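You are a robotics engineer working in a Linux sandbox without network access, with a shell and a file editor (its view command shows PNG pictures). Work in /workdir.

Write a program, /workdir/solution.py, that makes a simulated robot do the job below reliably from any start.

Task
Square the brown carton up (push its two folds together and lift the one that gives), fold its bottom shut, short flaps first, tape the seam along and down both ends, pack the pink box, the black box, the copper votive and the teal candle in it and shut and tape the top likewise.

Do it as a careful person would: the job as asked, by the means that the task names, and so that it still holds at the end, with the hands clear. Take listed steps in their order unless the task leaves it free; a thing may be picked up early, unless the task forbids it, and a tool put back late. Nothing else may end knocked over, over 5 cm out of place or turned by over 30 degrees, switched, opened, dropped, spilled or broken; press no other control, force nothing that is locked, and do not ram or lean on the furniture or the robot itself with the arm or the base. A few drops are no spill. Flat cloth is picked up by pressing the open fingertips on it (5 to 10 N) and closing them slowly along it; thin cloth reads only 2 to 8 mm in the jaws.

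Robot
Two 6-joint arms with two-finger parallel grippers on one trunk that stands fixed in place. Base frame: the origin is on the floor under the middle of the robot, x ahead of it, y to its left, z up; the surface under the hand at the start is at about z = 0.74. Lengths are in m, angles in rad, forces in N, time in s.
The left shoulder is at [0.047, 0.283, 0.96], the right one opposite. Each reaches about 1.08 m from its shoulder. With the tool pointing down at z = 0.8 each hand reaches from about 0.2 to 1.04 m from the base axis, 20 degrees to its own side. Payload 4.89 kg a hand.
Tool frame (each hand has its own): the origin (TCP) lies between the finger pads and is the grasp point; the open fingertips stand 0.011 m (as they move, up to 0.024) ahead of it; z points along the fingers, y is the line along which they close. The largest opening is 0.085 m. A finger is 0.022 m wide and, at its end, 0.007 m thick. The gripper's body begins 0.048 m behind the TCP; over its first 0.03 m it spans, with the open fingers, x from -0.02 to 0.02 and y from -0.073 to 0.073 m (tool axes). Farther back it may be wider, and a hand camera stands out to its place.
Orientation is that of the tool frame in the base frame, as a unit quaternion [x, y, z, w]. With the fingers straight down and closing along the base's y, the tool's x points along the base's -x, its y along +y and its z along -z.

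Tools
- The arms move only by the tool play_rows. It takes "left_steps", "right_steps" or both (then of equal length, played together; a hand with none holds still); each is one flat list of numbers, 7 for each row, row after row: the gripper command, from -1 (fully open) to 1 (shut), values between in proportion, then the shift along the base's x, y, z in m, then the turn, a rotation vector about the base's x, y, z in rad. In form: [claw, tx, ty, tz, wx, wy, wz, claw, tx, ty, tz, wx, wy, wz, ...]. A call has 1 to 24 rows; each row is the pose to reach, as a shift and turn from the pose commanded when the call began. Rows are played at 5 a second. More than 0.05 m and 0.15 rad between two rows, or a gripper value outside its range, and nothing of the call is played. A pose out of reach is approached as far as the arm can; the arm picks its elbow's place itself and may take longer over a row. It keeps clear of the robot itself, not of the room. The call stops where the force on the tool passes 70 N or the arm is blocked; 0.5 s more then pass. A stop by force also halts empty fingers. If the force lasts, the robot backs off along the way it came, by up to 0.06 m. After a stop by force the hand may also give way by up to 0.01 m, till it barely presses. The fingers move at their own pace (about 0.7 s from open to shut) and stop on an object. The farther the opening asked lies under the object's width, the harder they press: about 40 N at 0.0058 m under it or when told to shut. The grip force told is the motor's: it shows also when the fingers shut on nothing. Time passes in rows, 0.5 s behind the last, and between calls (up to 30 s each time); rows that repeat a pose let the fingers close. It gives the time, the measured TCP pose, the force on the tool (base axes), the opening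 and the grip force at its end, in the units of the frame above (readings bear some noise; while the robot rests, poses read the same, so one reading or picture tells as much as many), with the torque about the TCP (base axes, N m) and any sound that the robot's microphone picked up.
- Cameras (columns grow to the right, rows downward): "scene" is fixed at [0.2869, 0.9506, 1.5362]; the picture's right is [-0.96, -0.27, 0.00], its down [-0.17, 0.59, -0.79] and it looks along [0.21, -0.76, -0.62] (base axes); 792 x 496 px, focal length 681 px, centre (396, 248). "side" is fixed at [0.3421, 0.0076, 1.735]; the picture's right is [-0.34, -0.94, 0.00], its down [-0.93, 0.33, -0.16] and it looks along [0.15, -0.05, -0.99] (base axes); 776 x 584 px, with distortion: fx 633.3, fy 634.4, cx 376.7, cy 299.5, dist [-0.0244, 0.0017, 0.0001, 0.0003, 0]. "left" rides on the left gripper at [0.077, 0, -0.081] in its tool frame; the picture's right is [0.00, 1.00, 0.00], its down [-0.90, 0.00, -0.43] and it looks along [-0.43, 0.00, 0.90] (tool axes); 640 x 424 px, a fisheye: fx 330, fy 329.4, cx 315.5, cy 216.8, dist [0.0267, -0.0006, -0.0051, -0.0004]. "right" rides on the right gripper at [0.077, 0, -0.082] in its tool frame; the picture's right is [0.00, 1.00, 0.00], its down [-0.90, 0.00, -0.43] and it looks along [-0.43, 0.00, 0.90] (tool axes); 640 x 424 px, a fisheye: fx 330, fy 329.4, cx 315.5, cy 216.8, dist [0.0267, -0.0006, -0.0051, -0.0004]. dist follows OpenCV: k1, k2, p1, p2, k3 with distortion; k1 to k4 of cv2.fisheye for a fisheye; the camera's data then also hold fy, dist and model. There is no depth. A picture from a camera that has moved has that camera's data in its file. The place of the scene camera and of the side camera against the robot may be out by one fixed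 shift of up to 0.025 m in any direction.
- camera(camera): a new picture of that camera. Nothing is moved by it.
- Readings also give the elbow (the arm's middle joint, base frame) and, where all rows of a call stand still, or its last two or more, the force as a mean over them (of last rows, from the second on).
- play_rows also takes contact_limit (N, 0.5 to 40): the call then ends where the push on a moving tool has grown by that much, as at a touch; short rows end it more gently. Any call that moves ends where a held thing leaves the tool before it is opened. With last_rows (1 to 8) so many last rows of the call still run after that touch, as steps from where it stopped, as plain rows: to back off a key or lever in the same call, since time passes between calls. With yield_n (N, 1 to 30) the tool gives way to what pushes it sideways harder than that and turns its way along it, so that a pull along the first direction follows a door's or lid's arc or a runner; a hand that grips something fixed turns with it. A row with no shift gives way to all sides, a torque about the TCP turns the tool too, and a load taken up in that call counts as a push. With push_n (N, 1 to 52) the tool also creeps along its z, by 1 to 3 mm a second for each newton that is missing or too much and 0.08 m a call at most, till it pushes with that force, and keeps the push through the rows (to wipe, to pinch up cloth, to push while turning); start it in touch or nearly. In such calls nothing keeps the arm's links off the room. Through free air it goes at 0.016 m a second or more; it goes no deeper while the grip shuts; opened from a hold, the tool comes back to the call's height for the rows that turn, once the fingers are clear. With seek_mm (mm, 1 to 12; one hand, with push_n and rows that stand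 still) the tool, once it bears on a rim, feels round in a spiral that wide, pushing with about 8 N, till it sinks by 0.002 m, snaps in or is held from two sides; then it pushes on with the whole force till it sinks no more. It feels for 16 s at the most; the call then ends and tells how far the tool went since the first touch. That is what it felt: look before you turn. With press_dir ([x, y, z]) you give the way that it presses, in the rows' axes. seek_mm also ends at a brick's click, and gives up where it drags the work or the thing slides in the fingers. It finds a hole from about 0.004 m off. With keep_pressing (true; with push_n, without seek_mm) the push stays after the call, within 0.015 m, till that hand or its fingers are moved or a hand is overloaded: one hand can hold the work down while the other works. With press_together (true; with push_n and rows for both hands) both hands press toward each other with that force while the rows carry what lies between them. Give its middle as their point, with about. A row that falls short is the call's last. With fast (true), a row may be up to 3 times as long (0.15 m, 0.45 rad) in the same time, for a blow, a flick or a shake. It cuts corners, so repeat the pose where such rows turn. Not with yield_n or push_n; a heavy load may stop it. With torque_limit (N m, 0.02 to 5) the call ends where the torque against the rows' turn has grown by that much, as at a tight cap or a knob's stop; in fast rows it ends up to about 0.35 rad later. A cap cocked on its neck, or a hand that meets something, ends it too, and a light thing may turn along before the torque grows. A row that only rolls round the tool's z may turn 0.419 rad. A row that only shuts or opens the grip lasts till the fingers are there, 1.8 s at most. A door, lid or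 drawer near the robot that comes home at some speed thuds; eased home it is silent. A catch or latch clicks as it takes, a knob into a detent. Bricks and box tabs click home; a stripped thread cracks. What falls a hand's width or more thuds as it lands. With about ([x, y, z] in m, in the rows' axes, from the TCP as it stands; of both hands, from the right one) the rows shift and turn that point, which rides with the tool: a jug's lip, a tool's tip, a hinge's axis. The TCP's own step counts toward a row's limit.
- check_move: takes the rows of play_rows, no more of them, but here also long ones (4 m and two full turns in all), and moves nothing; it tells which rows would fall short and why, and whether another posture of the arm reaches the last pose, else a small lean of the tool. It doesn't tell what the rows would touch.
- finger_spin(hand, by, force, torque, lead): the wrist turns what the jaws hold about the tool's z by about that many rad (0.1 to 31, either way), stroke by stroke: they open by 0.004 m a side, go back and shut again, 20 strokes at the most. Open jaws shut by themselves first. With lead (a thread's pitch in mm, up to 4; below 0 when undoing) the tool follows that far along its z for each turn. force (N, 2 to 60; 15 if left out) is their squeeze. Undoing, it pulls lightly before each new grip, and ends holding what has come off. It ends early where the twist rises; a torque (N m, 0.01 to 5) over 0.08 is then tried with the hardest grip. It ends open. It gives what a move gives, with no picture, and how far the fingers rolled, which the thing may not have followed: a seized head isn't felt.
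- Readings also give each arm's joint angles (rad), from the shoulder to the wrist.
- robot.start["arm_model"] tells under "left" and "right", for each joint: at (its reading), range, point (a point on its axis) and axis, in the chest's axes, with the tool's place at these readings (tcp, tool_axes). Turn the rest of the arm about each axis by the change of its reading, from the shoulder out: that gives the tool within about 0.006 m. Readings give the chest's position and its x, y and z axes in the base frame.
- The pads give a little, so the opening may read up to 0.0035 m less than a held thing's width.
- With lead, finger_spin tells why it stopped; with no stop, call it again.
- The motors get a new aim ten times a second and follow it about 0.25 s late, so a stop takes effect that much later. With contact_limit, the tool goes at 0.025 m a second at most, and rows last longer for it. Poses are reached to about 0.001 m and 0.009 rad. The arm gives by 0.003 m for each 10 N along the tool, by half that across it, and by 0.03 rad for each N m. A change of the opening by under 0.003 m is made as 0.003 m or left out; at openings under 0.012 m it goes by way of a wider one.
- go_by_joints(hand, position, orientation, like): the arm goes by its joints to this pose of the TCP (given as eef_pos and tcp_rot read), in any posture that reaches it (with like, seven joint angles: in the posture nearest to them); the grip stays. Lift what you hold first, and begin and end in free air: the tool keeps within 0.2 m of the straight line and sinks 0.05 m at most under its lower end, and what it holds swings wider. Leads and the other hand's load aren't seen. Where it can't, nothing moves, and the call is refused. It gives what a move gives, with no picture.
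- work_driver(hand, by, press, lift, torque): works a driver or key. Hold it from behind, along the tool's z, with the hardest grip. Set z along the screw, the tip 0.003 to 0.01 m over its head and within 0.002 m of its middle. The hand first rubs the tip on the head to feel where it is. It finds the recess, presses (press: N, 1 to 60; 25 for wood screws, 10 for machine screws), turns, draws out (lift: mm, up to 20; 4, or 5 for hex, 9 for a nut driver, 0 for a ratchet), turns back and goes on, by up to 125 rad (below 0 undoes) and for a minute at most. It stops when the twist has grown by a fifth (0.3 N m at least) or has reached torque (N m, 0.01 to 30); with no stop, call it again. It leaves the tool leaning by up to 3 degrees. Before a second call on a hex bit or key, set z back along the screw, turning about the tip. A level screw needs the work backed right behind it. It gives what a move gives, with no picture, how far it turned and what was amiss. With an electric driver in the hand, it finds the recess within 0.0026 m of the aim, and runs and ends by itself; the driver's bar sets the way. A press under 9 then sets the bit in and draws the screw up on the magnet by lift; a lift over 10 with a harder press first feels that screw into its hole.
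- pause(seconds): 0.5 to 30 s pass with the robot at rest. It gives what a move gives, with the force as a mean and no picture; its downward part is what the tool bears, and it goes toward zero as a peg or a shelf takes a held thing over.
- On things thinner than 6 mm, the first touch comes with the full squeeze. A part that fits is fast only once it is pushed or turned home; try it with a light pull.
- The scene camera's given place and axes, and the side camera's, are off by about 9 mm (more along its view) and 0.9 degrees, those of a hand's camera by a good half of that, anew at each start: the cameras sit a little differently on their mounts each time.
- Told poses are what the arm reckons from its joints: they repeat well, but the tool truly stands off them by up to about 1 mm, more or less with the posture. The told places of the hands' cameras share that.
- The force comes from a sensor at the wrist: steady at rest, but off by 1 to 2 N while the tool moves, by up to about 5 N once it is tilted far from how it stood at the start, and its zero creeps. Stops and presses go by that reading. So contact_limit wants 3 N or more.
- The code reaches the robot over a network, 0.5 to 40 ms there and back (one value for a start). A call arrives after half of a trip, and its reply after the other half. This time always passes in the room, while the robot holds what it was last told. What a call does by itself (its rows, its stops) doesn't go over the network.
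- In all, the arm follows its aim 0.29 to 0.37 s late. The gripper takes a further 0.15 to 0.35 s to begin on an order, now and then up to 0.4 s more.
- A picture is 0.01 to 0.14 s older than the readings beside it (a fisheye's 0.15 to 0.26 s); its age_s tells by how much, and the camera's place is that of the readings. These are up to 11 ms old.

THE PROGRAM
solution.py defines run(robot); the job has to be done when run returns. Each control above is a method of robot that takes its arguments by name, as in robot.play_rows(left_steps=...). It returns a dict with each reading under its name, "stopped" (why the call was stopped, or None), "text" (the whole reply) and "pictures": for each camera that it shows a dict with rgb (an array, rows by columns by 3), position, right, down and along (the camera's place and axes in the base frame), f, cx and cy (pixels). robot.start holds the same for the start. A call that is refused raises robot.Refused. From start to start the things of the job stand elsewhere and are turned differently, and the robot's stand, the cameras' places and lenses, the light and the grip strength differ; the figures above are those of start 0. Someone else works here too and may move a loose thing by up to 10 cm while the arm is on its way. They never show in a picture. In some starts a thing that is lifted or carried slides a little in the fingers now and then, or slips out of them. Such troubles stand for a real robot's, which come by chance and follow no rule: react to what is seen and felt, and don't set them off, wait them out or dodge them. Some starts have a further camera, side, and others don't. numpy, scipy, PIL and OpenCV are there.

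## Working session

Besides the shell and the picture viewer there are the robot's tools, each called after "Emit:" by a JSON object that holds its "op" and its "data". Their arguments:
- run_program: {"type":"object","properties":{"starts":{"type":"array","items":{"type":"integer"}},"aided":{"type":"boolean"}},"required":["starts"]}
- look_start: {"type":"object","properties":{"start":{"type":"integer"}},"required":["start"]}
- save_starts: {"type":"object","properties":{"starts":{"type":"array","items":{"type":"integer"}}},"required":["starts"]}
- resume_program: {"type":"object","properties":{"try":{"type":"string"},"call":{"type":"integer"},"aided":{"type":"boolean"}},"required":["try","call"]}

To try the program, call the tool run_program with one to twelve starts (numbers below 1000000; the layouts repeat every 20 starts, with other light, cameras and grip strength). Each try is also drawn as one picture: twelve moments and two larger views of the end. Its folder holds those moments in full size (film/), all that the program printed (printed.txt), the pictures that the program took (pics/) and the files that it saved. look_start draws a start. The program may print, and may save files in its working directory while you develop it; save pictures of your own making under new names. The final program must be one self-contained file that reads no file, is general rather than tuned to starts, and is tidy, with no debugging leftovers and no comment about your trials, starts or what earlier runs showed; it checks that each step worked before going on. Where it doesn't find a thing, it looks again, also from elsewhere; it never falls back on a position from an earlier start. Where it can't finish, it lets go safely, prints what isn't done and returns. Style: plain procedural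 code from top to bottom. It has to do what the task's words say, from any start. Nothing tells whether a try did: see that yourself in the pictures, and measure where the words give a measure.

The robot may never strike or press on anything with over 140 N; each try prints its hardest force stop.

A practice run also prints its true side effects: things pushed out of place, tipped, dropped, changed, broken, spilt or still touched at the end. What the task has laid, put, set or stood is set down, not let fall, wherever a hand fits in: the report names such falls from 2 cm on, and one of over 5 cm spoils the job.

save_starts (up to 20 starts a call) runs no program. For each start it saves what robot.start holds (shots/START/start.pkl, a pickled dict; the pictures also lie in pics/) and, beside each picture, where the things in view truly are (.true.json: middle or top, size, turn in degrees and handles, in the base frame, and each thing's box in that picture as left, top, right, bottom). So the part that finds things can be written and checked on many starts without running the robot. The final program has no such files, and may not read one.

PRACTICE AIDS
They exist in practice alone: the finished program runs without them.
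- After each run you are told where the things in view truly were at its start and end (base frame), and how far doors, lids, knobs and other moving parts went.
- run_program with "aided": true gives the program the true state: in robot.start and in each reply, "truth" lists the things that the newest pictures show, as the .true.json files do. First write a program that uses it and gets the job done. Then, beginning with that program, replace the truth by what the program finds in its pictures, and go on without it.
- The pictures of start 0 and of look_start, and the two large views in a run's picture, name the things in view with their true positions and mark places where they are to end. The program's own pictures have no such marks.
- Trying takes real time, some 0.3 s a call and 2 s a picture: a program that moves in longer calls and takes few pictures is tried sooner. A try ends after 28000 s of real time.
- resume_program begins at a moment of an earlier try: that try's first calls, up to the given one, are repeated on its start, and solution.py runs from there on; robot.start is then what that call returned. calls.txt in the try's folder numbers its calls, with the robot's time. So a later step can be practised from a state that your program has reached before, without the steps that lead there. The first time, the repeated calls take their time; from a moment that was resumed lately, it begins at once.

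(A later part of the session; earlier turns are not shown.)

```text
truly, parts that move: brown carton right wall turns from 90 (shut) to 0 (open) degrees: 2 at the start, 2 to 90 on the way, 87.7 at the end; brown carton right top flap turns from 90 (shut) to 0 (open) degrees: -0 at the start, -46.4 to 90 on the way, 89.9 at the end; brown carton back wall turns from 90 (shut) to 0 (open) degrees: 178 at the start, 45 to 178 on the way, 92.3 at the end; brown carton right bottom flap turns from 90 (shut) to 0 (open) degrees: -0 at the start, -0.2 to 92.2 on the way, 89.7 at the end; brown carton back top flap turns from 90 (shut) to 0 (open) degrees: 0 at the start, -48.3 to 90.3 on the way, 90.2 at the end; brown carton back bottom flap turns from 90 (shut) to 0 (open) degrees: 0 at the start, 0 to 90.3 on the way, 90 at the end; brown carton left top flap turns from 90 (shut) to 0 (open) degrees: 0 at the start, -45.2 to 90.8 on the way, 89.9 at the end; brown carton front top flap turns from 90 (shut) to 0 (open) degrees: 0 at the start, -42.7 to 90.3 on the way, 90.2 at the end
The carton is set up, packed and taped.

start 803: the program ran to its end; ended at 804 s after 348 calls; force stops 0; side effects: none; picture: runs/080_start803/film.png
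truly, at the start (base frame, m): brown carton middle [0.78, 0.169, 0.742], turned -106.0 degrees; pink box middle [0.733, -0.266, 0.763], turned -21.0 degrees; brown carton inside top [0.737, 0.182, 0.823], turned -106.0 degrees; black box middle [0.557, -0.133, 0.757], turned 46.0 degrees; copper votive middle [0.558, 0.082, 0.771], turned 176.0 degrees; teal candle middle [0.467, 0.052, 0.773], turned 100.0 degrees; brown carton left bottom flap middle [0.703, 0.218, 0.748], turned to 0.0 degrees (shut 90.0, open 0.0); brown carton front bottom flap middle [0.692, 0.195, 0.742], turned to 0.0 degrees (shut 90.0, open 0.0); brown carton left wall middle [0.787, 0.193, 0.748], turned to 2.0 degrees (shut 90.0, open 0.0); brown carton back bottom flap middle [0.647, 0.042, 0.751], turned to 0.0 degrees (shut 90.0, open 0.0); brown carton right bottom flap middle [0.644, 0.016, 0.745], turned to -0.0 degrees (shut 90.0, open 0.0); brown carton right wall middle [0.728, -0.008, 0.745], turned to 2.0 degrees (shut 90.0, open 0.0); brown carton left top flap middle [0.871, 0.169, 0.748], turned to 0.0 degrees (shut 90.0, open 0.0); brown carton back wall middle [0.735, 0.016, 0.751], turned to 178.0 degrees (shut 90.0, open 0.0); brown carton front top flap middle [0.867, 0.144, 0.742], turned to 0.0 degrees (shut 90.0, open 0.0); video lamp middle [0.418, -0.489, 0.513], turned 45.0 degrees
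truly, at the end (base frame, m): brown carton middle [0.559, 0.115, 0.792], turned 19.0 degrees; pink box middle [0.612, 0.08, 0.77], turned -72.0 degrees; brown carton inside top [0.585, 0.038, 0.748], turned 19.0 degrees; black box middle [0.563, -0.001, 0.764], turned -71.0 degrees; copper votive middle [0.639, 0.006, 0.778], turned 75.0 degrees; teal candle middle [0.536, 0.072, 0.78], turned 59.0 degrees; brown carton front top flap middle [0.571, 0.077, 0.843], turned to 90.1 degrees (shut 90.0, open 0.0); brown carton left top flap middle [0.524, 0.019, 0.839], turned to 89.9 degrees (shut 90.0, open 0.0); brown carton back top flap middle [0.604, 0.001, 0.843], turned to 90.2 degrees (shut 90.0, open 0.0); brown carton right top flap middle [0.651, 0.058, 0.839], turned to 89.9 degrees (shut 90.0, open 0.0); brown carton left wall middle [0.486, 0.005, 0.792], turned to 87.7 degrees (shut 90.0, open 0.0); brown carton back wall middle [0.617, -0.038, 0.792], turned to 92.3 degrees (shut 90.0, open 0.0); brown carton right wall middle [0.689, 0.073, 0.792], turned to 87.7 degrees (shut 90.0, open 0.0); brown carton left bottom flap middle [0.524, 0.019, 0.745], turned to 89.7 degrees (shut 90.0, open 0.0); brown carton front bottom flap middle [0.571, 0.077, 0.742], turned to 90.0 degrees (shut 90.0, open 0.0); video lamp switch middle [0.529, -0.461, 1.033], slid to 0.008 (shut 0.0, open 0.008)
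truly, parts that move: brown carton left bottom flap turns from 90 (shut) to 0 (open) degrees: 0 at the start, 0 to 91.9 on the way, 89.7 at the end; brown carton front bottom flap turns from 90 (shut) to 0 (open) degrees: 0 at the start, 0 to 90.3 on the way, 90 at the end; brown carton left wall turns from 90 (shut) to 0 (open) degrees: 2 at the start, 2 to 135 on the way, 87.7 at the end; brown carton back bottom flap turns from 90 (shut) to 0 (open) degrees: 0 at the start, 0 to 90.3 on the way, 90 at the end; brown carton right bottom flap turns from 90 (shut) to 0 (open) degrees: -0 at the start, -0.9 to 92.3 on the way, 89.7 at the end; brown carton right wall turns from 90 (shut) to 0 (open) degrees: 2 at the start, 2 to 90.2 on the way, 87.7 at the end; brown carton left top flap turns from 90 (shut) to 0 (open) degrees: 0 at the start, -49.4 to 90.5 on the way, 89.9 at the end; brown carton back wall turns from 90 (shut) to 0 (open) degrees: 178 at the start, 45 to 178 on the way, 92.3 at the end
The carton is set up, packed and taped.

start 804: the program ran to its end; ended at 720 s after 320 calls; force stops 0; side effects: none; picture: runs/080_start804/film.png
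truly, at the start (base frame, m): brown carton middle [0.347, 0.143, 0.742], turned -63.0 degrees; pink box middle [0.253, -0.196, 0.763], turned -48.0 degrees; brown carton inside top [0.307, 0.123, 0.823], turned -63.0 degrees; black box middle [0.567, -0.193, 0.757], turned -139.0 degrees; copper votive middle [0.433, -0.25, 0.771], turned -37.0 degrees; teal candle middle [0.347, -0.245, 0.773], turned 101.0 degrees; brown carton left top flap middle [0.413, 0.205, 0.748], turned to 0.0 degrees (shut 90.0, open 0.0); brown carton front top flap middle [0.428, 0.185, 0.742], turned to 0.0 degrees (shut 90.0, open 0.0); red tape gun middle [0.436, 0.416, 0.769], turned 11.0 degrees; brown carton back top flap middle [0.501, 0.042, 0.751], turned to 0.0 degrees (shut 90.0, open 0.0); carton leaflet middle [0.743, 0.009, 0.873], turned -91.0 degrees; brown carton right top flap middle [0.509, 0.018, 0.745], turned to -0.0 degrees (shut 90.0, open 0.0); brown carton left wall middle [0.335, 0.166, 0.748], turned to 2.0 degrees (shut 90.0, open 0.0); brown carton back wall middle [0.419, 0.001, 0.751], turned to 178.0 degrees (shut 90.0, open 0.0); video lamp middle [0.591, -0.6, 0.513], turned 90.0 degrees; brown carton right wall middle [0.431, -0.022, 0.745], turned to 2.0 degrees (shut 90.0, open 0.0)
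truly, at the end (base frame, m): brown carton middle [0.386, 0.087, 0.792], turned 14.0 degrees; pink box middle [0.438, 0.046, 0.77], turned 105.0 degrees; brown carton inside top [0.406, 0.008, 0.748], turned 14.0 degrees; black box middle [0.384, -0.028, 0.764], turned 105.0 degrees; copper votive middle [0.459, -0.028, 0.778], turned -112.0 degrees; teal candle middle [0.362, 0.047, 0.78], turned -173.0 degrees; brown carton front top flap middle [0.396, 0.047, 0.843], turned to 90.2 degrees (shut 90.0, open 0.0); brown carton back top flap middle [0.422, -0.031, 0.843], turned to 90.2 degrees (shut 90.0, open 0.0); brown carton left top flap middle [0.345, -0.006, 0.839], turned to 89.9 degrees (shut 90.0, open 0.0); brown carton right top flap middle [0.474, 0.023, 0.839], turned to 89.9 degrees (shut 90.0, open 0.0); brown carton back wall middle [0.432, -0.07, 0.792], turned to 92.3 degrees (shut 90.0, open 0.0); brown carton left wall middle [0.306, -0.018, 0.792], turned to 87.7 degrees (shut 90.0, open 0.0); brown carton right wall middle [0.513, 0.034, 0.792], turned to 87.7 degrees (shut 90.0, open 0.0); brown carton left bottom flap middle [0.345, -0.006, 0.745], turned to 89.7 degrees (shut 90.0, open 0.0); brown carton front bottom flap middle [0.396, 0.047, 0.742], turned to 90.0 degrees (shut 90.0, open 0.0); brown carton back bottom flap middle [0.422, -0.031, 0.742], turned to 90.0 degrees (shut 90.0, open 0.0)
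truly, parts that move: brown carton left top flap turns from 90 (shut) to 0 (open) degrees: 0 at the start, -45.3 to 90.1 on the way, 89.9 at the end; brown carton front top flap turns from 90 (shut) to 0 (open) degrees: 0 at the start, -45.3 to 90.3 on the way, 90.2 at the end; brown carton back top flap turns from 90 (shut) to 0 (open) degrees: 0 at the start, -45.3 to 90.3 on the way, 90.2 at the end; brown carton right top flap turns from 90 (shut) to 0 (open) degrees: -0 at the start, -45.4 to 90 on the way, 89.9 at the end; brown carton left wall turns from 90 (shut) to 0 (open) degrees: 2 at the start, 2 to 135 on the way, 87.7 at the end; brown carton back wall turns from 90 (shut) to 0 (open) degrees: 178 at the start, 45 to 178 on the way, 92.3 at the end; brown carton right wall turns from 90 (shut) to 0 (open) degrees: 2 at the start, 2 to 90.6 on the way, 87.7 at the end; video lamp switch slides from 0 (shut) to 8 (open) mm: 8 at the start, 8 to 8 on the way, 8 at the end
The carton is set up, packed and taped.

start 805: the program ran to its end; ended at 751 s after 342 calls; force stops 0; side effects: none; picture: runs/080_start805/film.png
truly, at the start (base frame, m): pink box middle [0.611, -0.085, 0.763], turned -166.0 degrees; brown carton inside top [0.45, 0.26, 0.823], turned -90.0 degrees; black box middle [0.465, -0.051, 0.757], turned 179.0 degrees; copper votive middle [0.5, -0.142, 0.771], turned -64.0 degrees; teal candle middle [0.411, -0.194, 0.773], turned -132.0 degrees; red tape gun middle [0.499, 0.474, 0.769], turned 10.0 degrees; brown carton left wall middle [0.495, 0.285, 0.748], turned to 2.0 degrees (shut 90.0, open 0.0); brown carton left top flap middle [0.582, 0.285, 0.748], turned to 0.0 degrees (shut 90.0, open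 0.0); brown carton left bottom flap middle [0.408, 0.285, 0.748], turned to 0.0 degrees (shut 90.0, open 0.0); brown carton front top flap middle [0.586, 0.26, 0.742], turned to 0.0 degrees (shut 90.0, open 0.0); brown carton front bottom flap middle [0.404, 0.26, 0.742], turned to 0.0 degrees (shut 90.0, open 0.0); brown carton right top flap middle [0.582, 0.075, 0.745], turned to -0.0 degrees (shut 90.0, open 0.0); video lamp switch middle [0.75, -0.402, 1.033], slid to 0.008 (shut 0.0, open 0.008); brown carton right wall middle [0.495, 0.075, 0.745], turned to 2.0 degrees (shut 90.0, open 0.0); brown carton back top flap middle [0.586, 0.1, 0.751], turned to 0.0 degrees (shut 90.0, open 0.0); brown carton back wall middle [0.495, 0.1, 0.751], turned to 178.0 degrees (shut 90.0, open 0.0)
truly, at the end (base frame, m): brown carton middle [0.459, 0.158, 0.792], turned 21.0 degrees; pink box middle [0.515, 0.122, 0.77], turned 111.0 degrees; brown carton inside top [0.488, 0.081, 0.748], turned 21.0 degrees; black box middle [0.47, 0.042, 0.764], turned 111.0 degrees; copper votive middle [0.544, 0.052, 0.778], turned -146.0 degrees; teal candle middle [0.44, 0.113, 0.78], turned -36.0 degrees; brown carton front top flap middle [0.474, 0.12, 0.843], turned to 90.2 degrees (shut 90.0, open 0.0); brown carton left top flap middle [0.429, 0.06, 0.839], turned to 89.9 degrees (shut 90.0, open 0.0); brown carton back top flap middle [0.509, 0.045, 0.843], turned to 90.1 degrees (shut 90.0, open 0.0); brown carton right top flap middle [0.554, 0.104, 0.839], turned to 89.9 degrees (shut 90.0, open 0.0); brown carton left wall middle [0.391, 0.044, 0.792], turned to 87.7 degrees (shut 90.0, open 0.0); brown carton back wall middle [0.523, 0.007, 0.792], turned to 92.3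 degrees (shut 90.0, open 0.0); brown carton right wall middle [0.591, 0.12, 0.792], turned to 87.7 degrees (shut 90.0, open 0.0); brown carton left bottom flap middle [0.429, 0.06, 0.745], turned to 89.7 degrees (shut 90.0, open 0.0); brown carton front bottom flap middle [0.474, 0.12, 0.742], turned to 90.0 degrees (shut 90.0, open 0.0); brown carton back bottom flap middle [0.509, 0.045, 0.742], turned to 90.0 degrees (shut 90.0, open 0.0)
truly, parts that move: brown carton left wall turns from 90 (shut) to 0 (open) degrees: 2 at the start, 2 to 135 on the way, 87.7 at the end; brown carton left top flap turns from 90 (shut) to 0 (open) degrees: 0 at the start, -42.2 to 91.1 on the way, 89.9 at the end; brown carton left bottom flap turns from 90 (shut) to 0 (open) degrees: 0 at the start, 0 to 91.7 on the way, 89.7 at the end; brown carton front top flap turns from 90 (shut) to 0 (open) degrees: 0 at the start, -45 to 90.3 on the way, 90.2 at the end; brown carton front bottom flap turns from 90 (shut) to 0 (open) degrees: 0 at the start, 0 to 90.3 on the way, 90 at the end; brown carton right top flap turns from 90 (shut) to 0 (open) degrees: -0 at the start, -49.5 to 90 on the way, 89.9 at the end; video lamp switch slides from 0 (shut) to 8 (open) mm: 8 at the start, 8 to 8 on the way, 8 at the end; brown carton right wall turns from 90 (shut) to 0 (open) degrees: 2 at the start, 2 to 135 on the way, 87.7 at the end
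The carton is set up, packed and taped.

start 806: the program ran to its end; ended at 801 s after 340 calls; force stops 0; side effects: none; picture: runs/080_start806/film.png
truly, at the start (base frame, m): brown carton middle [0.48, 0.146, 0.742], turned -82.0 degrees; pink box middle [0.304, -0.066, 0.763], turned -15.0 degrees; brown carton inside top [0.436, 0.14, 0.823], turned -82.0 degrees; black box middle [0.707, -0.158, 0.757], turned -140.0 degrees; copper votive middle [0.47, -0.175, 0.771], turned -53.0 degrees; teal candle middle [0.388, -0.171, 0.773], turned 112.0 degrees; brown carton back wall middle [0.503, -0.012, 0.751], turned to 178.0 degrees (shut 90.0, open 0.0); video lamp switch middle [0.7, -0.402, 1.033], slid to 0.008 (shut 0.0, open 0.008); brown carton back top flap middle [0.593, 0.001, 0.751], turned to 0.0 degrees (shut 90.0, open 0.0); brown carton right bottom flap middle [0.42, -0.049, 0.745], turned to -0.0 degrees (shut 90.0, open 0.0); brown carton back bottom flap middle [0.413, -0.025, 0.751], turned to 0.0 degrees (shut 90.0, open 0.0); carton leaflet middle [0.755, 0.272, 0.873], turned -95.0 degrees; brown carton left top flap middle [0.563, 0.183, 0.748], turned to 0.0 degrees (shut 90.0, open 0.0); red tape gun middle [0.457, 0.502, 0.769], turned -2.0 degrees; brown carton left wall middle [0.477, 0.171, 0.748], turned to 2.0 degrees (shut 90.0, open 0.0); brown carton front top flap middle [0.571, 0.159, 0.742], turned to 0.0 degrees (shut 90.0, open 0.0)
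truly, at the end (base frame, m): brown carton middle [0.377, 0.104, 0.792], turned 14.0 degrees; pink box middle [0.429, 0.064, 0.77], turned 104.0 degrees; brown carton inside top [0.396, 0.024, 0.748], turned 14.0 degrees; black box middle [0.374, -0.01, 0.764], turned 104.0 degrees; copper votive middle [0.45, -0.009, 0.778], turned -144.0 degrees; teal candle middle [0.354, 0.063, 0.78], turned 7.0 degrees; brown carton front top flap middle [0.386, 0.064, 0.843], turned to 90.2 degrees (shut 90.0, open 0.0); brown carton back top flap middle [0.413, -0.014, 0.843], turned to 90.2 degrees (shut 90.0, open 0.0); brown carton left top flap middle [0.335, 0.011, 0.839], turned to 89.9 degrees (shut 90.0, open 0.0); brown carton right top flap middle [0.464, 0.04, 0.839], turned to 89.9 degrees (shut 90.0, open 0.0); brown carton back wall middle [0.423, -0.053, 0.792], turned to 92.4 degrees (shut 90.0, open 0.0); brown carton left wall middle [0.296, -0.001, 0.792], turned to 87.6 degrees (shut 90.0, open 0.0); brown carton right wall middle [0.503, 0.051, 0.792], turned to 87.6 degrees (shut 90.0, open 0.0); brown carton left bottom flap middle [0.335, 0.011, 0.745], turned to 89.7 degrees (shut 90.0, open 0.0); brown carton front bottom flap middle [0.386, 0.064, 0.742], turned to 90.0 degrees (shut 90.0, open 0.0); brown carton back bottom flap middle [0.413, -0.014, 0.742], turned to 90.0 degrees (shut 90.0, open 0.0)
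truly, parts that move: brown carton back wall turns from 90 (shut) to 0 (open) degrees: 178 at the start, 45 to 178 on the way, 92.4 at the end; video lamp switch slides from 0 (shut) to 8 (open) mm: 8 at the start, 8 to 8 on the way, 8 at the end; brown carton back top flap turns from 90 (shut) to 0 (open) degrees: 0 at the start, -47.1 to 90.3 on the way, 90.2 at the end; brown carton right bottom flap turns from 90 (shut) to 0 (open) degrees: -0 at the start, -0.2 to 93.3 on the way, 89.7 at the end; brown carton back bottom flap turns from 90 (shut) to 0 (open) degrees: 0 at the start, 0 to 90.3 on the way, 90 at the end; brown carton left top flap turns from 90 (shut) to 0 (open) degrees: 0 at the start, -44.7 to 90.4 on the way, 89.9 at the end; brown carton left wall turns from 90 (shut) to 0 (open) degrees: 2 at the start, 2 to 135 on the way, 87.6 at the end; brown carton front top flap turns from 90 (shut) to 0 (open) degrees: 0 at the start, -43.1 to 90.3 on the way, 90.2 at the end
The carton is set up, packed and taped.

start 807: the program ran to its end; ended at 747 s after 337 calls; force stops 0; side effects: none; picture: runs/080_start807/film.png
truly, at the start (base frame, m): brown carton middle [0.518, 0.171, 0.742], turned -82.0 degrees; pink box middle [0.69, -0.16, 0.763], turned 61.0 degrees; brown carton inside top [0.474, 0.165, 0.823], turned -82.0 degrees; black box middle [0.519, -0.198, 0.757], turned 173.0 degrees; copper votive middle [0.383, -0.11, 0.771], turned -23.0 degrees; teal candle middle [0.543, -0.12, 0.773], turned 170.0 degrees; video lamp switch middle [0.75, -0.452, 1.033], slid to 0.008 (shut 0.0, open 0.008); red tape gun middle [0.525, 0.44, 0.769], turned 17.0 degrees; brown carton right top flap middle [0.631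, 0.0, 0.745], turned to -0.0 degrees (shut 90.0, open 0.0); brown carton right wall middle [0.544, -0.012, 0.745], turned to 2.0 degrees (shut 90.0, open 0.0); brown carton left wall middle [0.514, 0.196, 0.748], turned to 2.0 degrees (shut 90.0, open 0.0); brown carton back top flap middle [0.631, 0.026, 0.751], turned to 0.0 degrees (shut 90.0, open 0.0); brown carton back wall middle [0.54, 0.013, 0.751], turned to 178.0 degrees (shut 90.0, open 0.0); brown carton left top flap middle [0.601, 0.208, 0.748], turned to 0.0 degrees (shut 90.0, open 0.0); brown carton left bottom flap middle [0.428, 0.184, 0.748], turned to 0.0 degrees (shut 90.0, open 0.0); brown carton right bottom flap middle [0.457, -0.024, 0.745], turned to -0.0 degrees (shut 90.0, open 0.0)
truly, at the end (base frame, m): brown carton middle [0.458, 0.142, 0.792], turned 19.0 degrees; pink box middle [0.514, 0.104, 0.77], turned 110.0 degrees; brown carton inside top [0.485, 0.064, 0.748], turned 19.0 degrees; black box middle [0.466, 0.026, 0.764], turned 110.0 degrees; copper votive middle [0.542, 0.035, 0.778], turned -153.0 degrees; teal candle middle [0.44, 0.095, 0.78], turned 115.0 degrees; brown carton front top flap middle [0.472, 0.103, 0.843], turned to 90.2 degrees (shut 90.0, open 0.0); brown carton left top flap middle [0.425, 0.045, 0.839], turned to 89.9 degrees (shut 90.0, open 0.0); brown carton back top flap middle [0.505, 0.028, 0.843], turned to 90.2 degrees (shut 90.0, open 0.0); brown carton right top flap middle [0.551, 0.086, 0.839], turned to 89.9 degrees (shut 90.0, open 0.0); brown carton left wall middle [0.388, 0.03, 0.792], turned to 87.7 degrees (shut 90.0, open 0.0); brown carton back wall middle [0.518, -0.011, 0.792], turned to 92.3 degrees (shut 90.0, open 0.0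); brown carton right wall middle [0.589, 0.101, 0.792], turned to 87.7 degrees (shut 90.0, open 0.0); brown carton left bottom flap middle [0.425, 0.045, 0.745], turned to 89.7 degrees (shut 90.0, open 0.0); brown carton front bottom flap middle [0.472, 0.103, 0.742], turned to 90.0 degrees (shut 90.0, open 0.0); brown carton back bottom flap middle [0.505, 0.028, 0.742], turned to 90.0 degrees (shut 90.0, open 0.0)
truly, parts that move: video lamp switch slides from 0 (shut) to 8 (open) mm: 8 at the start, 8 to 8 on the way, 8 at the end; brown carton right top flap turns from 90 (shut) to 0 (open) degrees: -0 at the start, -47.8 to 90 on the way, 89.9 at the end; brown carton right wall turns from 90 (shut) to 0 (open) degrees: 2 at the start, 2 to 90.1 on the way, 87.7 at the end; brown carton left wall turns from 90 (shut) to 0 (open) degrees: 2 at the start, 2 to 135 on the way, 87.7 at the end; brown carton back top flap turns from 90 (shut) to 0 (open) degrees: 0 at the start, -45.9 to 90.3 on the way, 90.2 at the end; brown carton back wall turns from 90 (shut) to 0 (open) degrees: 178 at the start, 45 to 178 on the way, 92.3 at the end; brown carton left top flap turns from 90 (shut) to 0 (open) degrees: 0 at the start, -42.6 to 90.5 on the way, 89.9 at the end; brown carton left bottom flap turns from 90 (shut) to 0 (open) degrees: 0 at the start, -0.4 to 92.8 on the way, 89.7 at the end
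The carton is set up, packed and taped.

start 808: the program ran to its end; ended at 730 s after 316 calls; force stops 0; side effects: none; picture: runs/080_start808/film.png
truly, at the start (base frame, m): brown carton middle [0.445, 0.21, 0.742], turned -90.0 degrees; pink box middle [0.531, -0.113, 0.763], turned 18.0 degrees; brown carton inside top [0.4, 0.21, 0.823], turned -90.0 degrees; black box middle [0.521, -0.215, 0.757], turned -92.0 degrees; copper votive middle [0.287, -0.189, 0.771], turned 3.0 degrees; teal candle middle [0.637, -0.169, 0.773], turned -4.0 degrees; video lamp switch middle [0.7, -0.452, 1.033], slid to 0.008 (shut 0.0, open 0.008); carton leaflet middle [0.784, 0.13, 0.873], turned -90.0 degrees; brown carton right top flap middle [0.532, 0.025, 0.745], turned to -0.0 degrees (shut 90.0, open 0.0); brown carton back top flap middle [0.536, 0.05, 0.751], turned to 0.0 degrees (shut 90.0, open 0.0); brown carton left top flap middle [0.532, 0.235, 0.748], turned to 0.0 degrees (shut 90.0, open 0.0); red tape gun middle [0.449, 0.424, 0.769], turned 10.0 degrees; brown carton front top flap middle [0.536, 0.21, 0.742], turned to 0.0 degrees (shut 90.0, open 0.0); brown carton right wall middle [0.445, 0.025, 0.745], turned to 2.0 degrees (shut 90.0, open 0.0); brown carton back wall middle [0.445, 0.05, 0.751], turned to 178.0 degrees (shut 90.0, open 0.0); brown carton left wall middle [0.445, 0.235, 0.748], turned to 2.0 degrees (shut 90.0, open 0.0)
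truly, at the end (base frame, m): brown carton middle [0.392, 0.064, 0.792], turned 9.0 degrees; pink box middle [0.441, 0.02, 0.77], turned 100.0 degrees; brown carton inside top [0.405, -0.016, 0.748], turned 9.0 degrees; black box middle [0.379, -0.05, 0.764], turned 100.0 degrees; copper votive middle [0.456, -0.056, 0.778], turned -78.0 degrees; teal candle middle [0.364, 0.025, 0.78], turned 81.0 degrees; brown carton front top flap middle [0.398, 0.024, 0.843], turned to 90.2 degrees (shut 90.0, open 0.0); brown carton back top flap middle [0.418, -0.056, 0.843], turned to 90.2 degrees (shut 90.0, open 0.0); brown carton left top flap middle [0.343, -0.025, 0.839], turned to 89.9 degrees (shut 90.0, open 0.0); brown carton right top flap middle [0.474, -0.006, 0.839], turned to 89.9 degrees (shut 90.0, open 0.0); brown carton back wall middle [0.425, -0.096, 0.792], turned to 92.4 degrees (shut 90.0, open 0.0); brown carton left wall middle [0.303, -0.033, 0.792], turned to 87.6 degrees (shut 90.0, open 0.0); brown carton right wall middle [0.514, 0.002, 0.792], turned to 87.6 degrees (shut 90.0, open 0.0); brown carton left bottom flap middle [0.343, -0.025, 0.745], turned to 89.7 degrees (shut 90.0, open 0.0); brown carton front bottom flap middle [0.398, 0.024, 0.742], turned to 90.0 degrees (shut 90.0, open 0.0); brown carton back bottom flap middle [0.418, -0.056, 0.742], turned to 90.0 degrees (shut 90.0, open 0.0)
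truly, parts that move: video lamp switch slides from 0 (shut) to 8 (open) mm: 8 at the start, 8 to 8 on the way, 8 at the end; brown carton right top flap turns from 90 (shut) to 0 (open) degrees: -0 at the start, -47.4 to 90.5 on the way, 89.9 at the end; brown carton back top flap turns from 90 (shut) to 0 (open) degrees: 0 at the start, -44.4 to 90.3 on the way, 90.2 at the end; brown carton left top flap turns from 90 (shut) to 0 (open) degrees: 0 at the start, -44.3 to 91.3 on the way, 89.9 at the end; brown carton front top flap turns from 90 (shut) to 0 (open) degrees: 0 at the start, -46.5 to 90.3 on the way, 90.2 at the end; brown carton right wall turns from 90 (shut) to 0 (open) degrees: 2 at the start, 2 to 90.7 on the way, 87.6 at the end; brown carton back wall turns from 90 (shut) to 0 (open) degrees: 178 at the start, 45 to 178 on the way, 92.4 at the end; brown carton left wall turns from 90 (shut) to 0 (open) degrees: 2 at the start, 2 to 135 on the way, 87.6 at the end
The carton is set up, packed and taped.

start 809: the program ran to its end; ended at 575 s after 252 calls; force stops 0; side effects: none; picture: runs/080_start809/film.png
truly, at the start (base frame, m): brown carton middle [0.751, 0.094, 0.742], turned -131.0 degrees; pink box middle [0.447, -0.234, 0.763], turned 43.0 degrees; brown carton inside top [0.717, 0.124, 0.823], turned -131.0 degrees; black box middle [0.359, -0.173, 0.757], turned 36.0 degrees; copper votive middle [0.423, -0.068, 0.771], turned -89.0 degrees; teal candle middle [0.382, 0.084, 0.773], turned -75.0 degrees; carton leaflet middle [0.744, -0.262, 0.873], turned -139.0 degrees; brown carton left bottom flap middle [0.701, 0.171, 0.748], turned to 0.0 degrees (shut 90.0, open 0.0); brown carton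 right top flap middle [0.695, -0.103, 0.745], turned to -0.0 degrees (shut 90.0, open 0.0); brown carton front bottom flap middle [0.682, 0.154, 0.742], turned to 0.0 degrees (shut 90.0, open 0.0); brown carton right wall middle [0.629, -0.046, 0.745], turned to 2.0 degrees (shut 90.0, open 0.0); brown carton back top flap middle [0.715, -0.086, 0.751], turned to 0.0 degrees (shut 90.0, open 0.0); brown carton back wall middle [0.646, -0.026, 0.751], turned to 178.0 degrees (shut 90.0, open 0.0); brown carton right bottom flap middle [0.563, 0.012, 0.745], turned to -0.0 degrees (shut 90.0, open 0.0); brown carton left wall middle [0.767, 0.113, 0.748], turned to 2.0 degrees (shut 90.0, open 0.0); brown carton back bottom flap middle [0.577, 0.034, 0.751], turned to 0.0 degrees (shut 90.0, open 0.0)
truly, at the end (base frame, m): brown carton middle [0.481, 0.067, 0.871], turned -132.0 degrees; pink box middle [0.447, -0.234, 0.763], turned 43.0 degrees; brown carton inside top [0.542, 0.013, 0.916], turned -132.0 degrees; black box middle [0.359, -0.173, 0.757], turned 36.0 degrees; copper votive middle [0.531, -0.149, 0.771], turned -39.0 degrees; teal candle middle [0.269, -0.096, 0.773], turned 69.0 degrees; brown carton left bottom flap middle [0.584, 0.061, 0.918], turned to 89.7 degrees (shut 90.0, open 0.0); brown carton front bottom flap middle [0.512, 0.04, 0.923], turned to 88.4 degrees (shut 90.0, open 0.0); brown carton back bottom flap middle [0.57, -0.018, 0.923], turned to 88.5 degrees (shut 90.0, open 0.0); brown carton left wall middle [0.612, 0.091, 0.871], turned to 88.1 degrees (shut 90.0, open 0.0); brown carton right bottom flap middle [0.498, -0.039, 0.918], turned to 89.7 degrees (shut 90.0, open 0.0); brown carton back wall middle [0.6, -0.045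, 0.871], turned to 91.9 degrees (shut 90.0, open 0.0); brown carton right wall middle [0.47, -0.069, 0.871], turned to 88.1 degrees (shut 90.0, open 0.0); brown carton left top flap middle [0.612, 0.091, 0.784], turned to -0.0 degrees (shut 90.0, open 0.0); red tape gun middle [0.503, 0.18, 0.83], turned 159.0 degrees; brown carton front top flap middle [0.48, 0.068, 0.78], turned to -1.2 degrees (shut 90.0, open 0.0)
truly, parts that move: brown carton left bottom flap turns from 90 (shut) to 0 (open) degrees: 0 at the start, -0.2 to 92.6 on the way, 89.7 at the end; brown carton right top flap turns from 90 (shut) to 0 (open) degrees: -0 at the start, -0 to -0 on the way, 0 at the end; brown carton front bottom flap turns from 90 (shut) to 0 (open) degrees: 0 at the start, 0 to 90.3 on the way, 88.4 at the end; brown carton right wall turns from 90 (shut) to 0 (open) degrees: 2 at the start, 2 to 92.1 on the way, 88.1 at the end; brown carton back top flap turns from 90 (shut) to 0 (open) degrees: 0 at the start, -1.7 to 3.9 on the way, 1.4 at the end; brown carton back wall turns from 90 (shut) to 0 (open) degrees: 178 at the start, 45 to 178 on the way, 91.9 at the end; brown carton right bottom flap turns from 90 (shut) to 0 (open) degrees: -0 at the start, -0.9 to 93.2 on the way, 89.7 at the end; brown carton left wall turns from 90 (shut) to 0 (open) degrees: 2 at the start, 2 to 135 on the way, 88.1 at the end
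Stopped: the gun is not to be found. Not done: tape its bottom; turn it upright; spread its top flaps; pack the goods; fold its top shut; tape its top.

start 810: the program ran to its end; ended at 828 s after 354 calls; force stops 0; side effects: none; picture: runs/080_start810/film.png
truly, at the start (base frame, m): brown carton middle [0.456, 0.314, 0.742], turned -94.0 degrees; pink box middle [0.517, -0.006, 0.763], turned 13.0 degrees; brown carton inside top [0.412, 0.317, 0.823], turned -94.0 degrees; black box middle [0.648, -0.021, 0.757], turned 14.0 degrees; copper votive middle [0.474, -0.113, 0.771], turned 135.0 degrees; teal candle middle [0.39, -0.036, 0.773], turned 108.0 degrees; brown carton left top flap middle [0.545, 0.332, 0.748], turned to 0.0 degrees (shut 90.0, open 0.0); red tape gun middle [0.437, 0.551, 0.769], turned 13.0 degrees; brown carton left wall middle [0.458, 0.339, 0.748], turned to 2.0 degrees (shut 90.0, open 0.0); brown carton front top flap middle [0.547, 0.307, 0.742], turned to 0.0 degrees (shut 90.0, open 0.0); brown carton back top flap middle [0.536, 0.148, 0.751], turned to 0.0 degrees (shut 90.0, open 0.0); brown carton back wall middle [0.445, 0.154, 0.751], turned to 178.0 degrees (shut 90.0, open 0.0); carton leaflet middle [0.758, 0.256, 0.873], turned -83.0 degrees; brown carton left bottom flap middle [0.371, 0.345, 0.748], turned to 0.0 degrees (shut 90.0, open 0.0); brown carton front bottom flap middle [0.365, 0.32, 0.742], turned to 0.0 degrees (shut 90.0, open 0.0); brown carton right bottom flap middle [0.356, 0.135, 0.745], turned to -0.0 degrees (shut 90.0, open 0.0)
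truly, at the end (base frame, m): brown carton middle [0.4, 0.095, 0.792], turned 14.0 degrees; pink box middle [0.452, 0.054, 0.77], turned 104.0 degrees; brown carton inside top [0.42, 0.016, 0.748], turned 14.0 degrees; black box middle [0.397, -0.023, 0.764], turned 104.0 degrees; copper votive middle [0.474, -0.021, 0.778], turned 0.0 degrees; teal candle middle [0.376, 0.053, 0.78], turned -57.0 degrees; brown carton front top flap middle [0.41, 0.056, 0.843], turned to 90.2 degrees (shut 90.0, open 0.0); brown carton back top flap middle [0.436, -0.023, 0.843], turned to 90.2 degrees (shut 90.0, open 0.0); brown carton left top flap middle [0.359, 0.002, 0.839], turned to 89.9 degrees (shut 90.0, open 0.0); brown carton right top flap middle [0.488, 0.031, 0.839], turned to 89.9 degrees (shut 90.0, open 0.0); brown carton back wall middle [0.446, -0.062, 0.792], turned to 92.4 degrees (shut 90.0, open 0.0); brown carton left wall middle [0.32, -0.01, 0.792], turned to 87.6 degrees (shut 90.0, open 0.0); brown carton right wall middle [0.527, 0.043, 0.792], turned to 87.6 degrees (shut 90.0, open 0.0); brown carton front bottom flap middle [0.41, 0.056, 0.742], turned to 90.0 degrees (shut 90.0, open 0.0); brown carton left bottom flap middle [0.359, 0.002, 0.745], turned to 89.7 degrees (shut 90.0, open 0.0); brown carton back bottom flap middle [0.436, -0.023, 0.742], turned to 90.0 degrees (shut 90.0, open 0.0)
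truly, parts that move: brown carton left top flap turns from 90 (shut) to 0 (open) degrees: 0 at the start, -46.6 to 90 on the way, 89.9 at the end; brown carton left wall turns from 90 (shut) to 0 (open) degrees: 2 at the start, 2 to 135 on the way, 87.6 at the end; brown carton front top flap turns from 90 (shut) to 0 (open) degrees: 0 at the start, -44.6 to 90.3 on the way, 90.2 at the end; brown carton back top flap turns from 90 (shut) to 0 (open) degrees: 0 at the start, -46.7 to 90.3 on the way, 90.2 at the end; brown carton back wall turns from 90 (shut) to 0 (open) degrees: 178 at the start, 45 to 178 on the way, 92.4 at the end; brown carton left bottom flap turns from 90 (shut) to 0 (open) degrees: 0 at the start, -0.9 to 92.2 on the way, 89.7 at the end; brown carton front bottom flap turns from 90 (shut) to 0 (open) degrees: 0 at the start, 0 to 90.3 on the way, 90 at the end; brown carton right bottom flap turns from 90 (shut) to 0 (open) degrees: -0 at the start, -0 to 92.3 on the way, 89.7 at the end
The carton is set up, packed and taped.

start 811: the program ran to its end; ended at 856 s after 388 calls; force stops 0; side effects: none; picture: runs/080_start811/film.png
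truly, at the start (base frame, m): brown carton middle [0.36, 0.323, 0.742], turned -80.0 degrees; pink box middle [0.538, 0.002, 0.763], turned -83.0 degrees; brown carton inside top [0.316, 0.315, 0.823], turned -80.0 degrees; black box middle [0.457, -0.081, 0.757], turned -113.0 degrees; copper votive middle [0.708, -0.117, 0.771], turned 37.0 degrees; teal candle middle [0.337, -0.116, 0.773], turned -37.0 degrees; red tape gun middle [0.46, 0.55, 0.769], turned 12.0 degrees; brown carton left top flap middle [0.442, 0.362, 0.748], turned to 0.0 degrees (shut 90.0, open 0.0); brown carton left wall middle [0.356, 0.347, 0.748], turned to 2.0 degrees (shut 90.0, open 0.0); brown carton front top flap middle [0.45, 0.338, 0.742], turned to 0.0 degrees (shut 90.0, open 0.0); brown carton back top flap middle [0.477, 0.181, 0.751], turned to 0.0 degrees (shut 90.0, open 0.0); brown carton back wall middle [0.387, 0.165, 0.751], turned to 178.0 degrees (shut 90.0, open 0.0); brown carton left bottom flap middle [0.269, 0.332, 0.748], turned to 0.0 degrees (shut 90.0, open 0.0); brown carton back bottom flap middle [0.297, 0.149, 0.751], turned to 0.0 degrees (shut 90.0, open 0.0); brown carton front bottom flap middle [0.27, 0.307, 0.742], turned to 0.0 degrees (shut 90.0, open 0.0); video lamp switch middle [0.7, -0.352, 1.033], slid to 0.008 (shut 0.0, open 0.008)
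truly, at the end (base frame, m): brown carton middle [0.397, 0.074, 0.792], turned 10.0 degrees; pink box middle [0.446, 0.029, 0.77], turned -80.0 degrees; brown carton inside top [0.412, -0.006, 0.748], turned 10.0 degrees; black box middle [0.385, -0.042, 0.764], turned 100.0 degrees; copper votive middle [0.461, -0.046, 0.778], turned -54.0 degrees; teal candle middle [0.371, 0.033, 0.78], turned 153.0 degrees; brown carton front top flap middle [0.405, 0.034, 0.843], turned to 90.2 degrees (shut 90.0, open 0.0); brown carton back top flap middle [0.425, -0.046, 0.843], turned to 90.2 degrees (shut 90.0, open 0.0); brown carton left top flap middle [0.349, -0.016, 0.839], turned to 89.9 degrees (shut 90.0, open 0.0); brown carton right top flap middle [0.48, 0.004, 0.839], turned to 89.9 degrees (shut 90.0, open 0.0); brown carton back wall middle [0.432, -0.086, 0.792], turned to 92.4 degrees (shut 90.0, open 0.0); brown carton left wall middle [0.31, -0.025, 0.792], turned to 87.6 degrees (shut 90.0, open 0.0); brown carton right wall middle [0.52, 0.013, 0.792], turned to 87.6 degrees (shut 90.0, open 0.0); brown carton left bottom flap middle [0.349, -0.016, 0.745], turned to 89.7 degrees (shut 90.0, open 0.0); brown carton front bottom flap middle [0.405, 0.034, 0.742], turned to 90.0 degrees (shut 90.0, open 0.0); brown carton back bottom flap middle [0.425, -0.046, 0.742], turned to 90.0 degrees (shut 90.0, open 0.0)
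truly, parts that move: brown carton left top flap turns from 90 (shut) to 0 (open) degrees: 0 at the start, -42.5 to 90.4 on the way, 89.9 at the end; brown carton left wall turns from 90 (shut) to 0 (open) degrees: 2 at the start, 2 to 135 on the way, 87.6 at the end; brown carton front top flap turns from 90 (shut) to 0 (open) degrees: 0 at the start, -46.5 to 90.3 on the way, 90.2 at the end; brown carton back top flap turns from 90 (shut) to 0 (open) degrees: 0 at the start, -44.4 to 90.2 on the way, 90.2 at the end; brown carton back wall turns from 90 (shut) to 0 (open) degrees: 178 at the start, 45 to 178 on the way, 92.4 at the end; brown carton left bottom flap turns from 90 (shut) to 0 (open) degrees: 0 at the start, -1 to 91.6 on the way, 89.7 at the end; brown carton back bottom flap turns from 90 (shut) to 0 (open) degrees: 0 at the start, 0 to 90.3 on the way, 90 at the end; brown carton front bottom flap turns from 90 (shut) to 0 (open) degrees: 0 at the start, 0 to 90.3 on the way, 90 at the end
The carton is set up, packed and taped.
```

```bash
cd /workdir && cmp solution.py final_080.py && ls runs/080_start809 runs/080_start809/film && ls runs/080_start809/pics | tail -50 | tr '\n' ' ' && cat sheet.py
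```

```text
runs/080_start809:
calls.txt
film
film.png
pics
printed.txt
solution.py

runs/080_start809/film:
00_0s.png
01_54s.png
02_72s.png
03_102s.png
04_133s.png
05_159s.png
06_201s.png
07_245s.png
08_322s.png
09_400s.png
10_470s.png
11_575s.png
217_left.json 217_left.png 224_left.json 224_left.png 226_left.json 226_left.png 228_left.json 228_left.png 230_left.json 230_left.png 232_left.json 232_left.png 235_left.json 235_left.png 253_left.json 253_left.png 255_left.json 255_left.png 257_left.json 257_left.png 259_left.json 259_left.png 261_left.json 261_left.png 264_left.json 264_left.png 266_left.json 266_left.png 268_left.json 268_left.png 270_left.json 270_left.png 272_left.json 272_left.png 274_left.json 274_left.png 276_left.json 276_left.png 278_left.json 278_left.png 281_left.json 281_left.png 283_left.json 283_left.png 285_left.json 285_left.png 287_left.json 287_left.png 289_left.json 289_left.png """sheet.py RUNDIR name name ..."""
import sys,glob
from PIL import Image, ImageDraw
d=glob.glob('runs/'+sys.argv[1])[0]+'/'
names=sys.argv[2:]
cols=4 if len(names)>6 else 3 if len(names)>4 else 2
w=480 if cols==4 else 600; h=w*424//640
im=Image.new('RGB',(cols*w,-(-len(names)//cols)*h))
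for i,n in enumerate(names):
    f=(glob.glob(d+'pics/%s*.png'%n)+glob.glob(d+'%s*.png'%n))[0]
    p=Image.open(f).convert('RGB').resize((w,h)); ImageDraw.Draw(p).text((5,5),f.split('/')[-1],fill='yellow'); im.paste(p,(i%cols*w,i//cols*h))
im.save('v/a.png')
```

View /workdir/runs/080_start809/film.png

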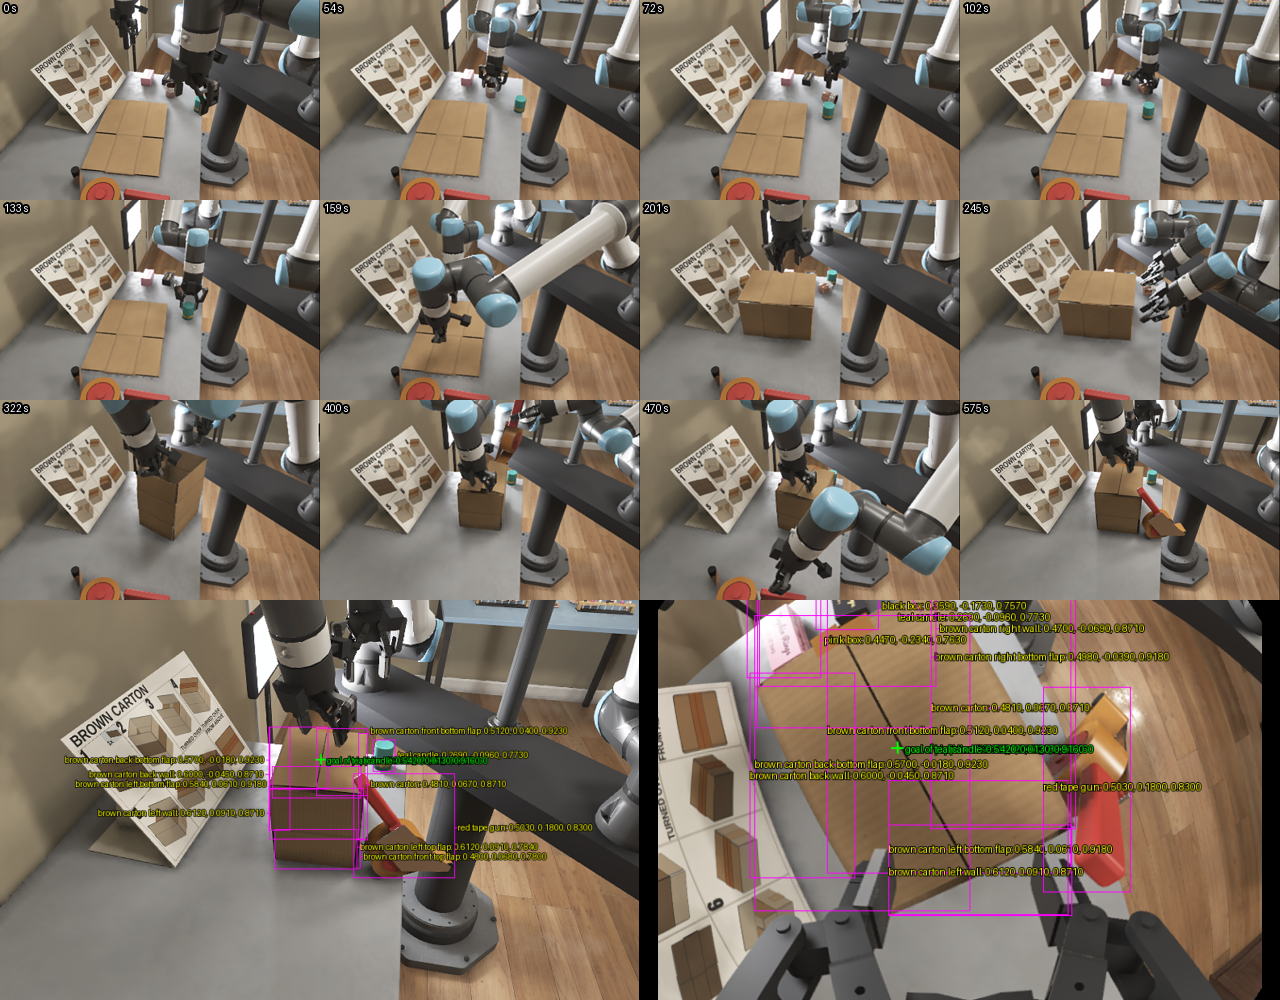

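```bash
cd /workdir && awk '$2>335 && $2<500' runs/080_start809/calls.txt | cut -c1-220
```

```text
129 335.2 s play_rows
130 336.4 s play_rows
131 340.6 s play_rows
132 342.1 s play_rows
133 346.1 s play_rows
134 348.0 s play_rows
135 349.2 s play_rows
136 350.5 s play_rows
137 355.3 s play_rows
138 356.9 s play_rows
139 361.0 s play_rows
140 362.9 s play_rows
141 365.2 s play_rows
142 365.2 s camera
143 367.7 s play_rows
144 367.7 s camera
145 371.0 s play_rows
146 371.0 s camera
147 372.4 s play_rows
148 374.9 s play_rows
149 376.9 s play_rows
150 378.4 s play_rows
151 380.0 s play_rows
152 382.5 s play_rows
153 387.1 s play_rows
154 390.4 s play_rows
155 393.0 s play_rows
156 393.9 s play_rows
157 395.8 s play_rows
158 395.8 s camera
159 400.4 s play_rows
160 400.4 s camera
161 402.7 s play_rows
162 403.9 s play_rows
163 405.2 s play_rows
164 406.4 s play_rows
165 407.7 s play_rows
166 409.0 s play_rows
167 410.2 s play_rows
168 411.5 s play_rows
169 412.7 s play_rows
170 414.0 s play_rows
171 415.2 s play_rows
172 416.5 s play_rows
173 417.7 s play_rows
174 419.1 s play_rows
175 420.4 s play_rows
176 421.6 s play_rows
177 423.5 s play_rows
178 426.7 s play_rows
179 429.8 s play_rows
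180 431.6 s play_rows
181 438.7 s play_rows
182 443.0 s play_rows
183 443.0 s camera
184 446.4 s play_rows
185 448.1 s play_rows
186 450.2 s play_rows
187 451.6 s play_rows
188 456.4 s play_rows
189 456.4 s camera
190 458.9 s play_rows
191 458.9 s camera
192 462.2 s play_rows
193 462.2 s camera
194 464.4 s play_rows
195 464.4 s camera
196 467.0 s play_rows
197 467.0 s camera
198 470.1 s play_rows
199 470.1 s camera
200 471.5 s play_rows
201 473.9 s play_rows
202 476.4 s play_rows
203 477.9 s play_rows
204 479.7 s play_rows
205 482.8 s play_rows
206 484.1 s play_rows
207 485.3 s play_rows
208 486.6 s play_rows
209 491.3 s play_rows
210 494.6 s play_rows
211 496.5 s play_rows
212 498.6 s play_rows
```

```bash
cd /workdir && ls runs/080_start809/pics/*.png | xargs -n1 basename | tr '\n' ' '; for s in 800 801 802 803 804 805 806 807 808 810 811; do echo -n "$s: "; grep -c . runs/080_start$s/calls.txt; grep -i "left the tool\|thud" runs/080_start$s/calls.txt | cut -c1-160; done
```

```text
000_left.png 000_right.png 000_scene.png 000_side.png 003_left.png 004_right.png 007_left.png 008_right.png 011_left.png 012_right.png 014_left.png 015_right.png 018_right.png 028_right.png 031_right.png 033_right.png 036_right.png 038_right.png 041_right.png 056_right.png 058_right.png 060_right.png 063_right.png 065_right.png 068_right.png 082_left.png 083_right.png 093_left.png 094_right.png 109_left.png 110_right.png 113_right.png 125_left.png 126_right.png 136_left.png 137_right.png 140_right.png 173_left.png 175_left.png 177_left.png 190_left.png 193_left.png 217_left.png 224_left.png 226_left.png 228_left.png 230_left.png 232_left.png 235_left.png 253_left.png 255_left.png 257_left.png 259_left.png 261_left.png 264_left.png 266_left.png 268_left.png 270_left.png 272_left.png 274_left.png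 276_left.png 278_left.png 281_left.png 283_left.png 285_left.png 287_left.png 289_left.png 800: 345
801: 405
802: 390
803: 348
804: 320
805: 342
806: 340
807: 337
808: 316
810: 354
811: 388
```

```bash
cd /workdir && python3 sheet.py 080_start809 177 190 193 217 224 230 235 253 255 257 259 261 && grep -n camera runs/080_start809/calls.txt | awk '$2>335' | tr '\n' ';' | cut -c1-1500; awk '$2>497 && $2<530' runs/080_start809/calls.txt | tr '\n' ';'
```

```text
142:142 365.2 s camera;144:144 367.7 s camera;146:146 371.0 s camera;158:158 395.8 s camera;160:160 400.4 s camera;183:183 443.0 s camera;189:189 456.4 s camera;191:191 458.9 s camera;193:193 462.2 s camera;195:195 464.4 s camera;197:197 467.0 s camera;199:199 470.1 s camera;216:216 507.2 s camera;218:218 509.7 s camera;220:220 513.1 s camera;222:222 515.7 s camera;224:224 522.0 s camera;226:226 524.7 s camera;228:228 529.4 s camera;230:230 531.9 s camera;232:232 536.0 s camera;234:234 538.6 s camera;236:236 543.1 s camera;238:238 545.6 s camera;240:240 550.5 s camera;242:242 553.0 s camera;244:244 557.5 s camera;246:246 558.8 s camera;248:248 565.1 s camera;250:250 567.2 s camera;
212 498.6 s play_rows;213 500.0 s play_rows;214 503.7 s play_rows;215 507.2 s play_rows;216 507.2 s camera;217 509.7 s play_rows;218 509.7 s camera;219 513.1 s play_rows;220 513.1 s camera;221 515.7 s play_rows;222 515.7 s camera;223 522.0 s play_rows;224 522.0 s camera;225 524.7 s play_rows;226 524.7 s camera;227 529.4 s play_rows;228 529.4 s camera;
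```

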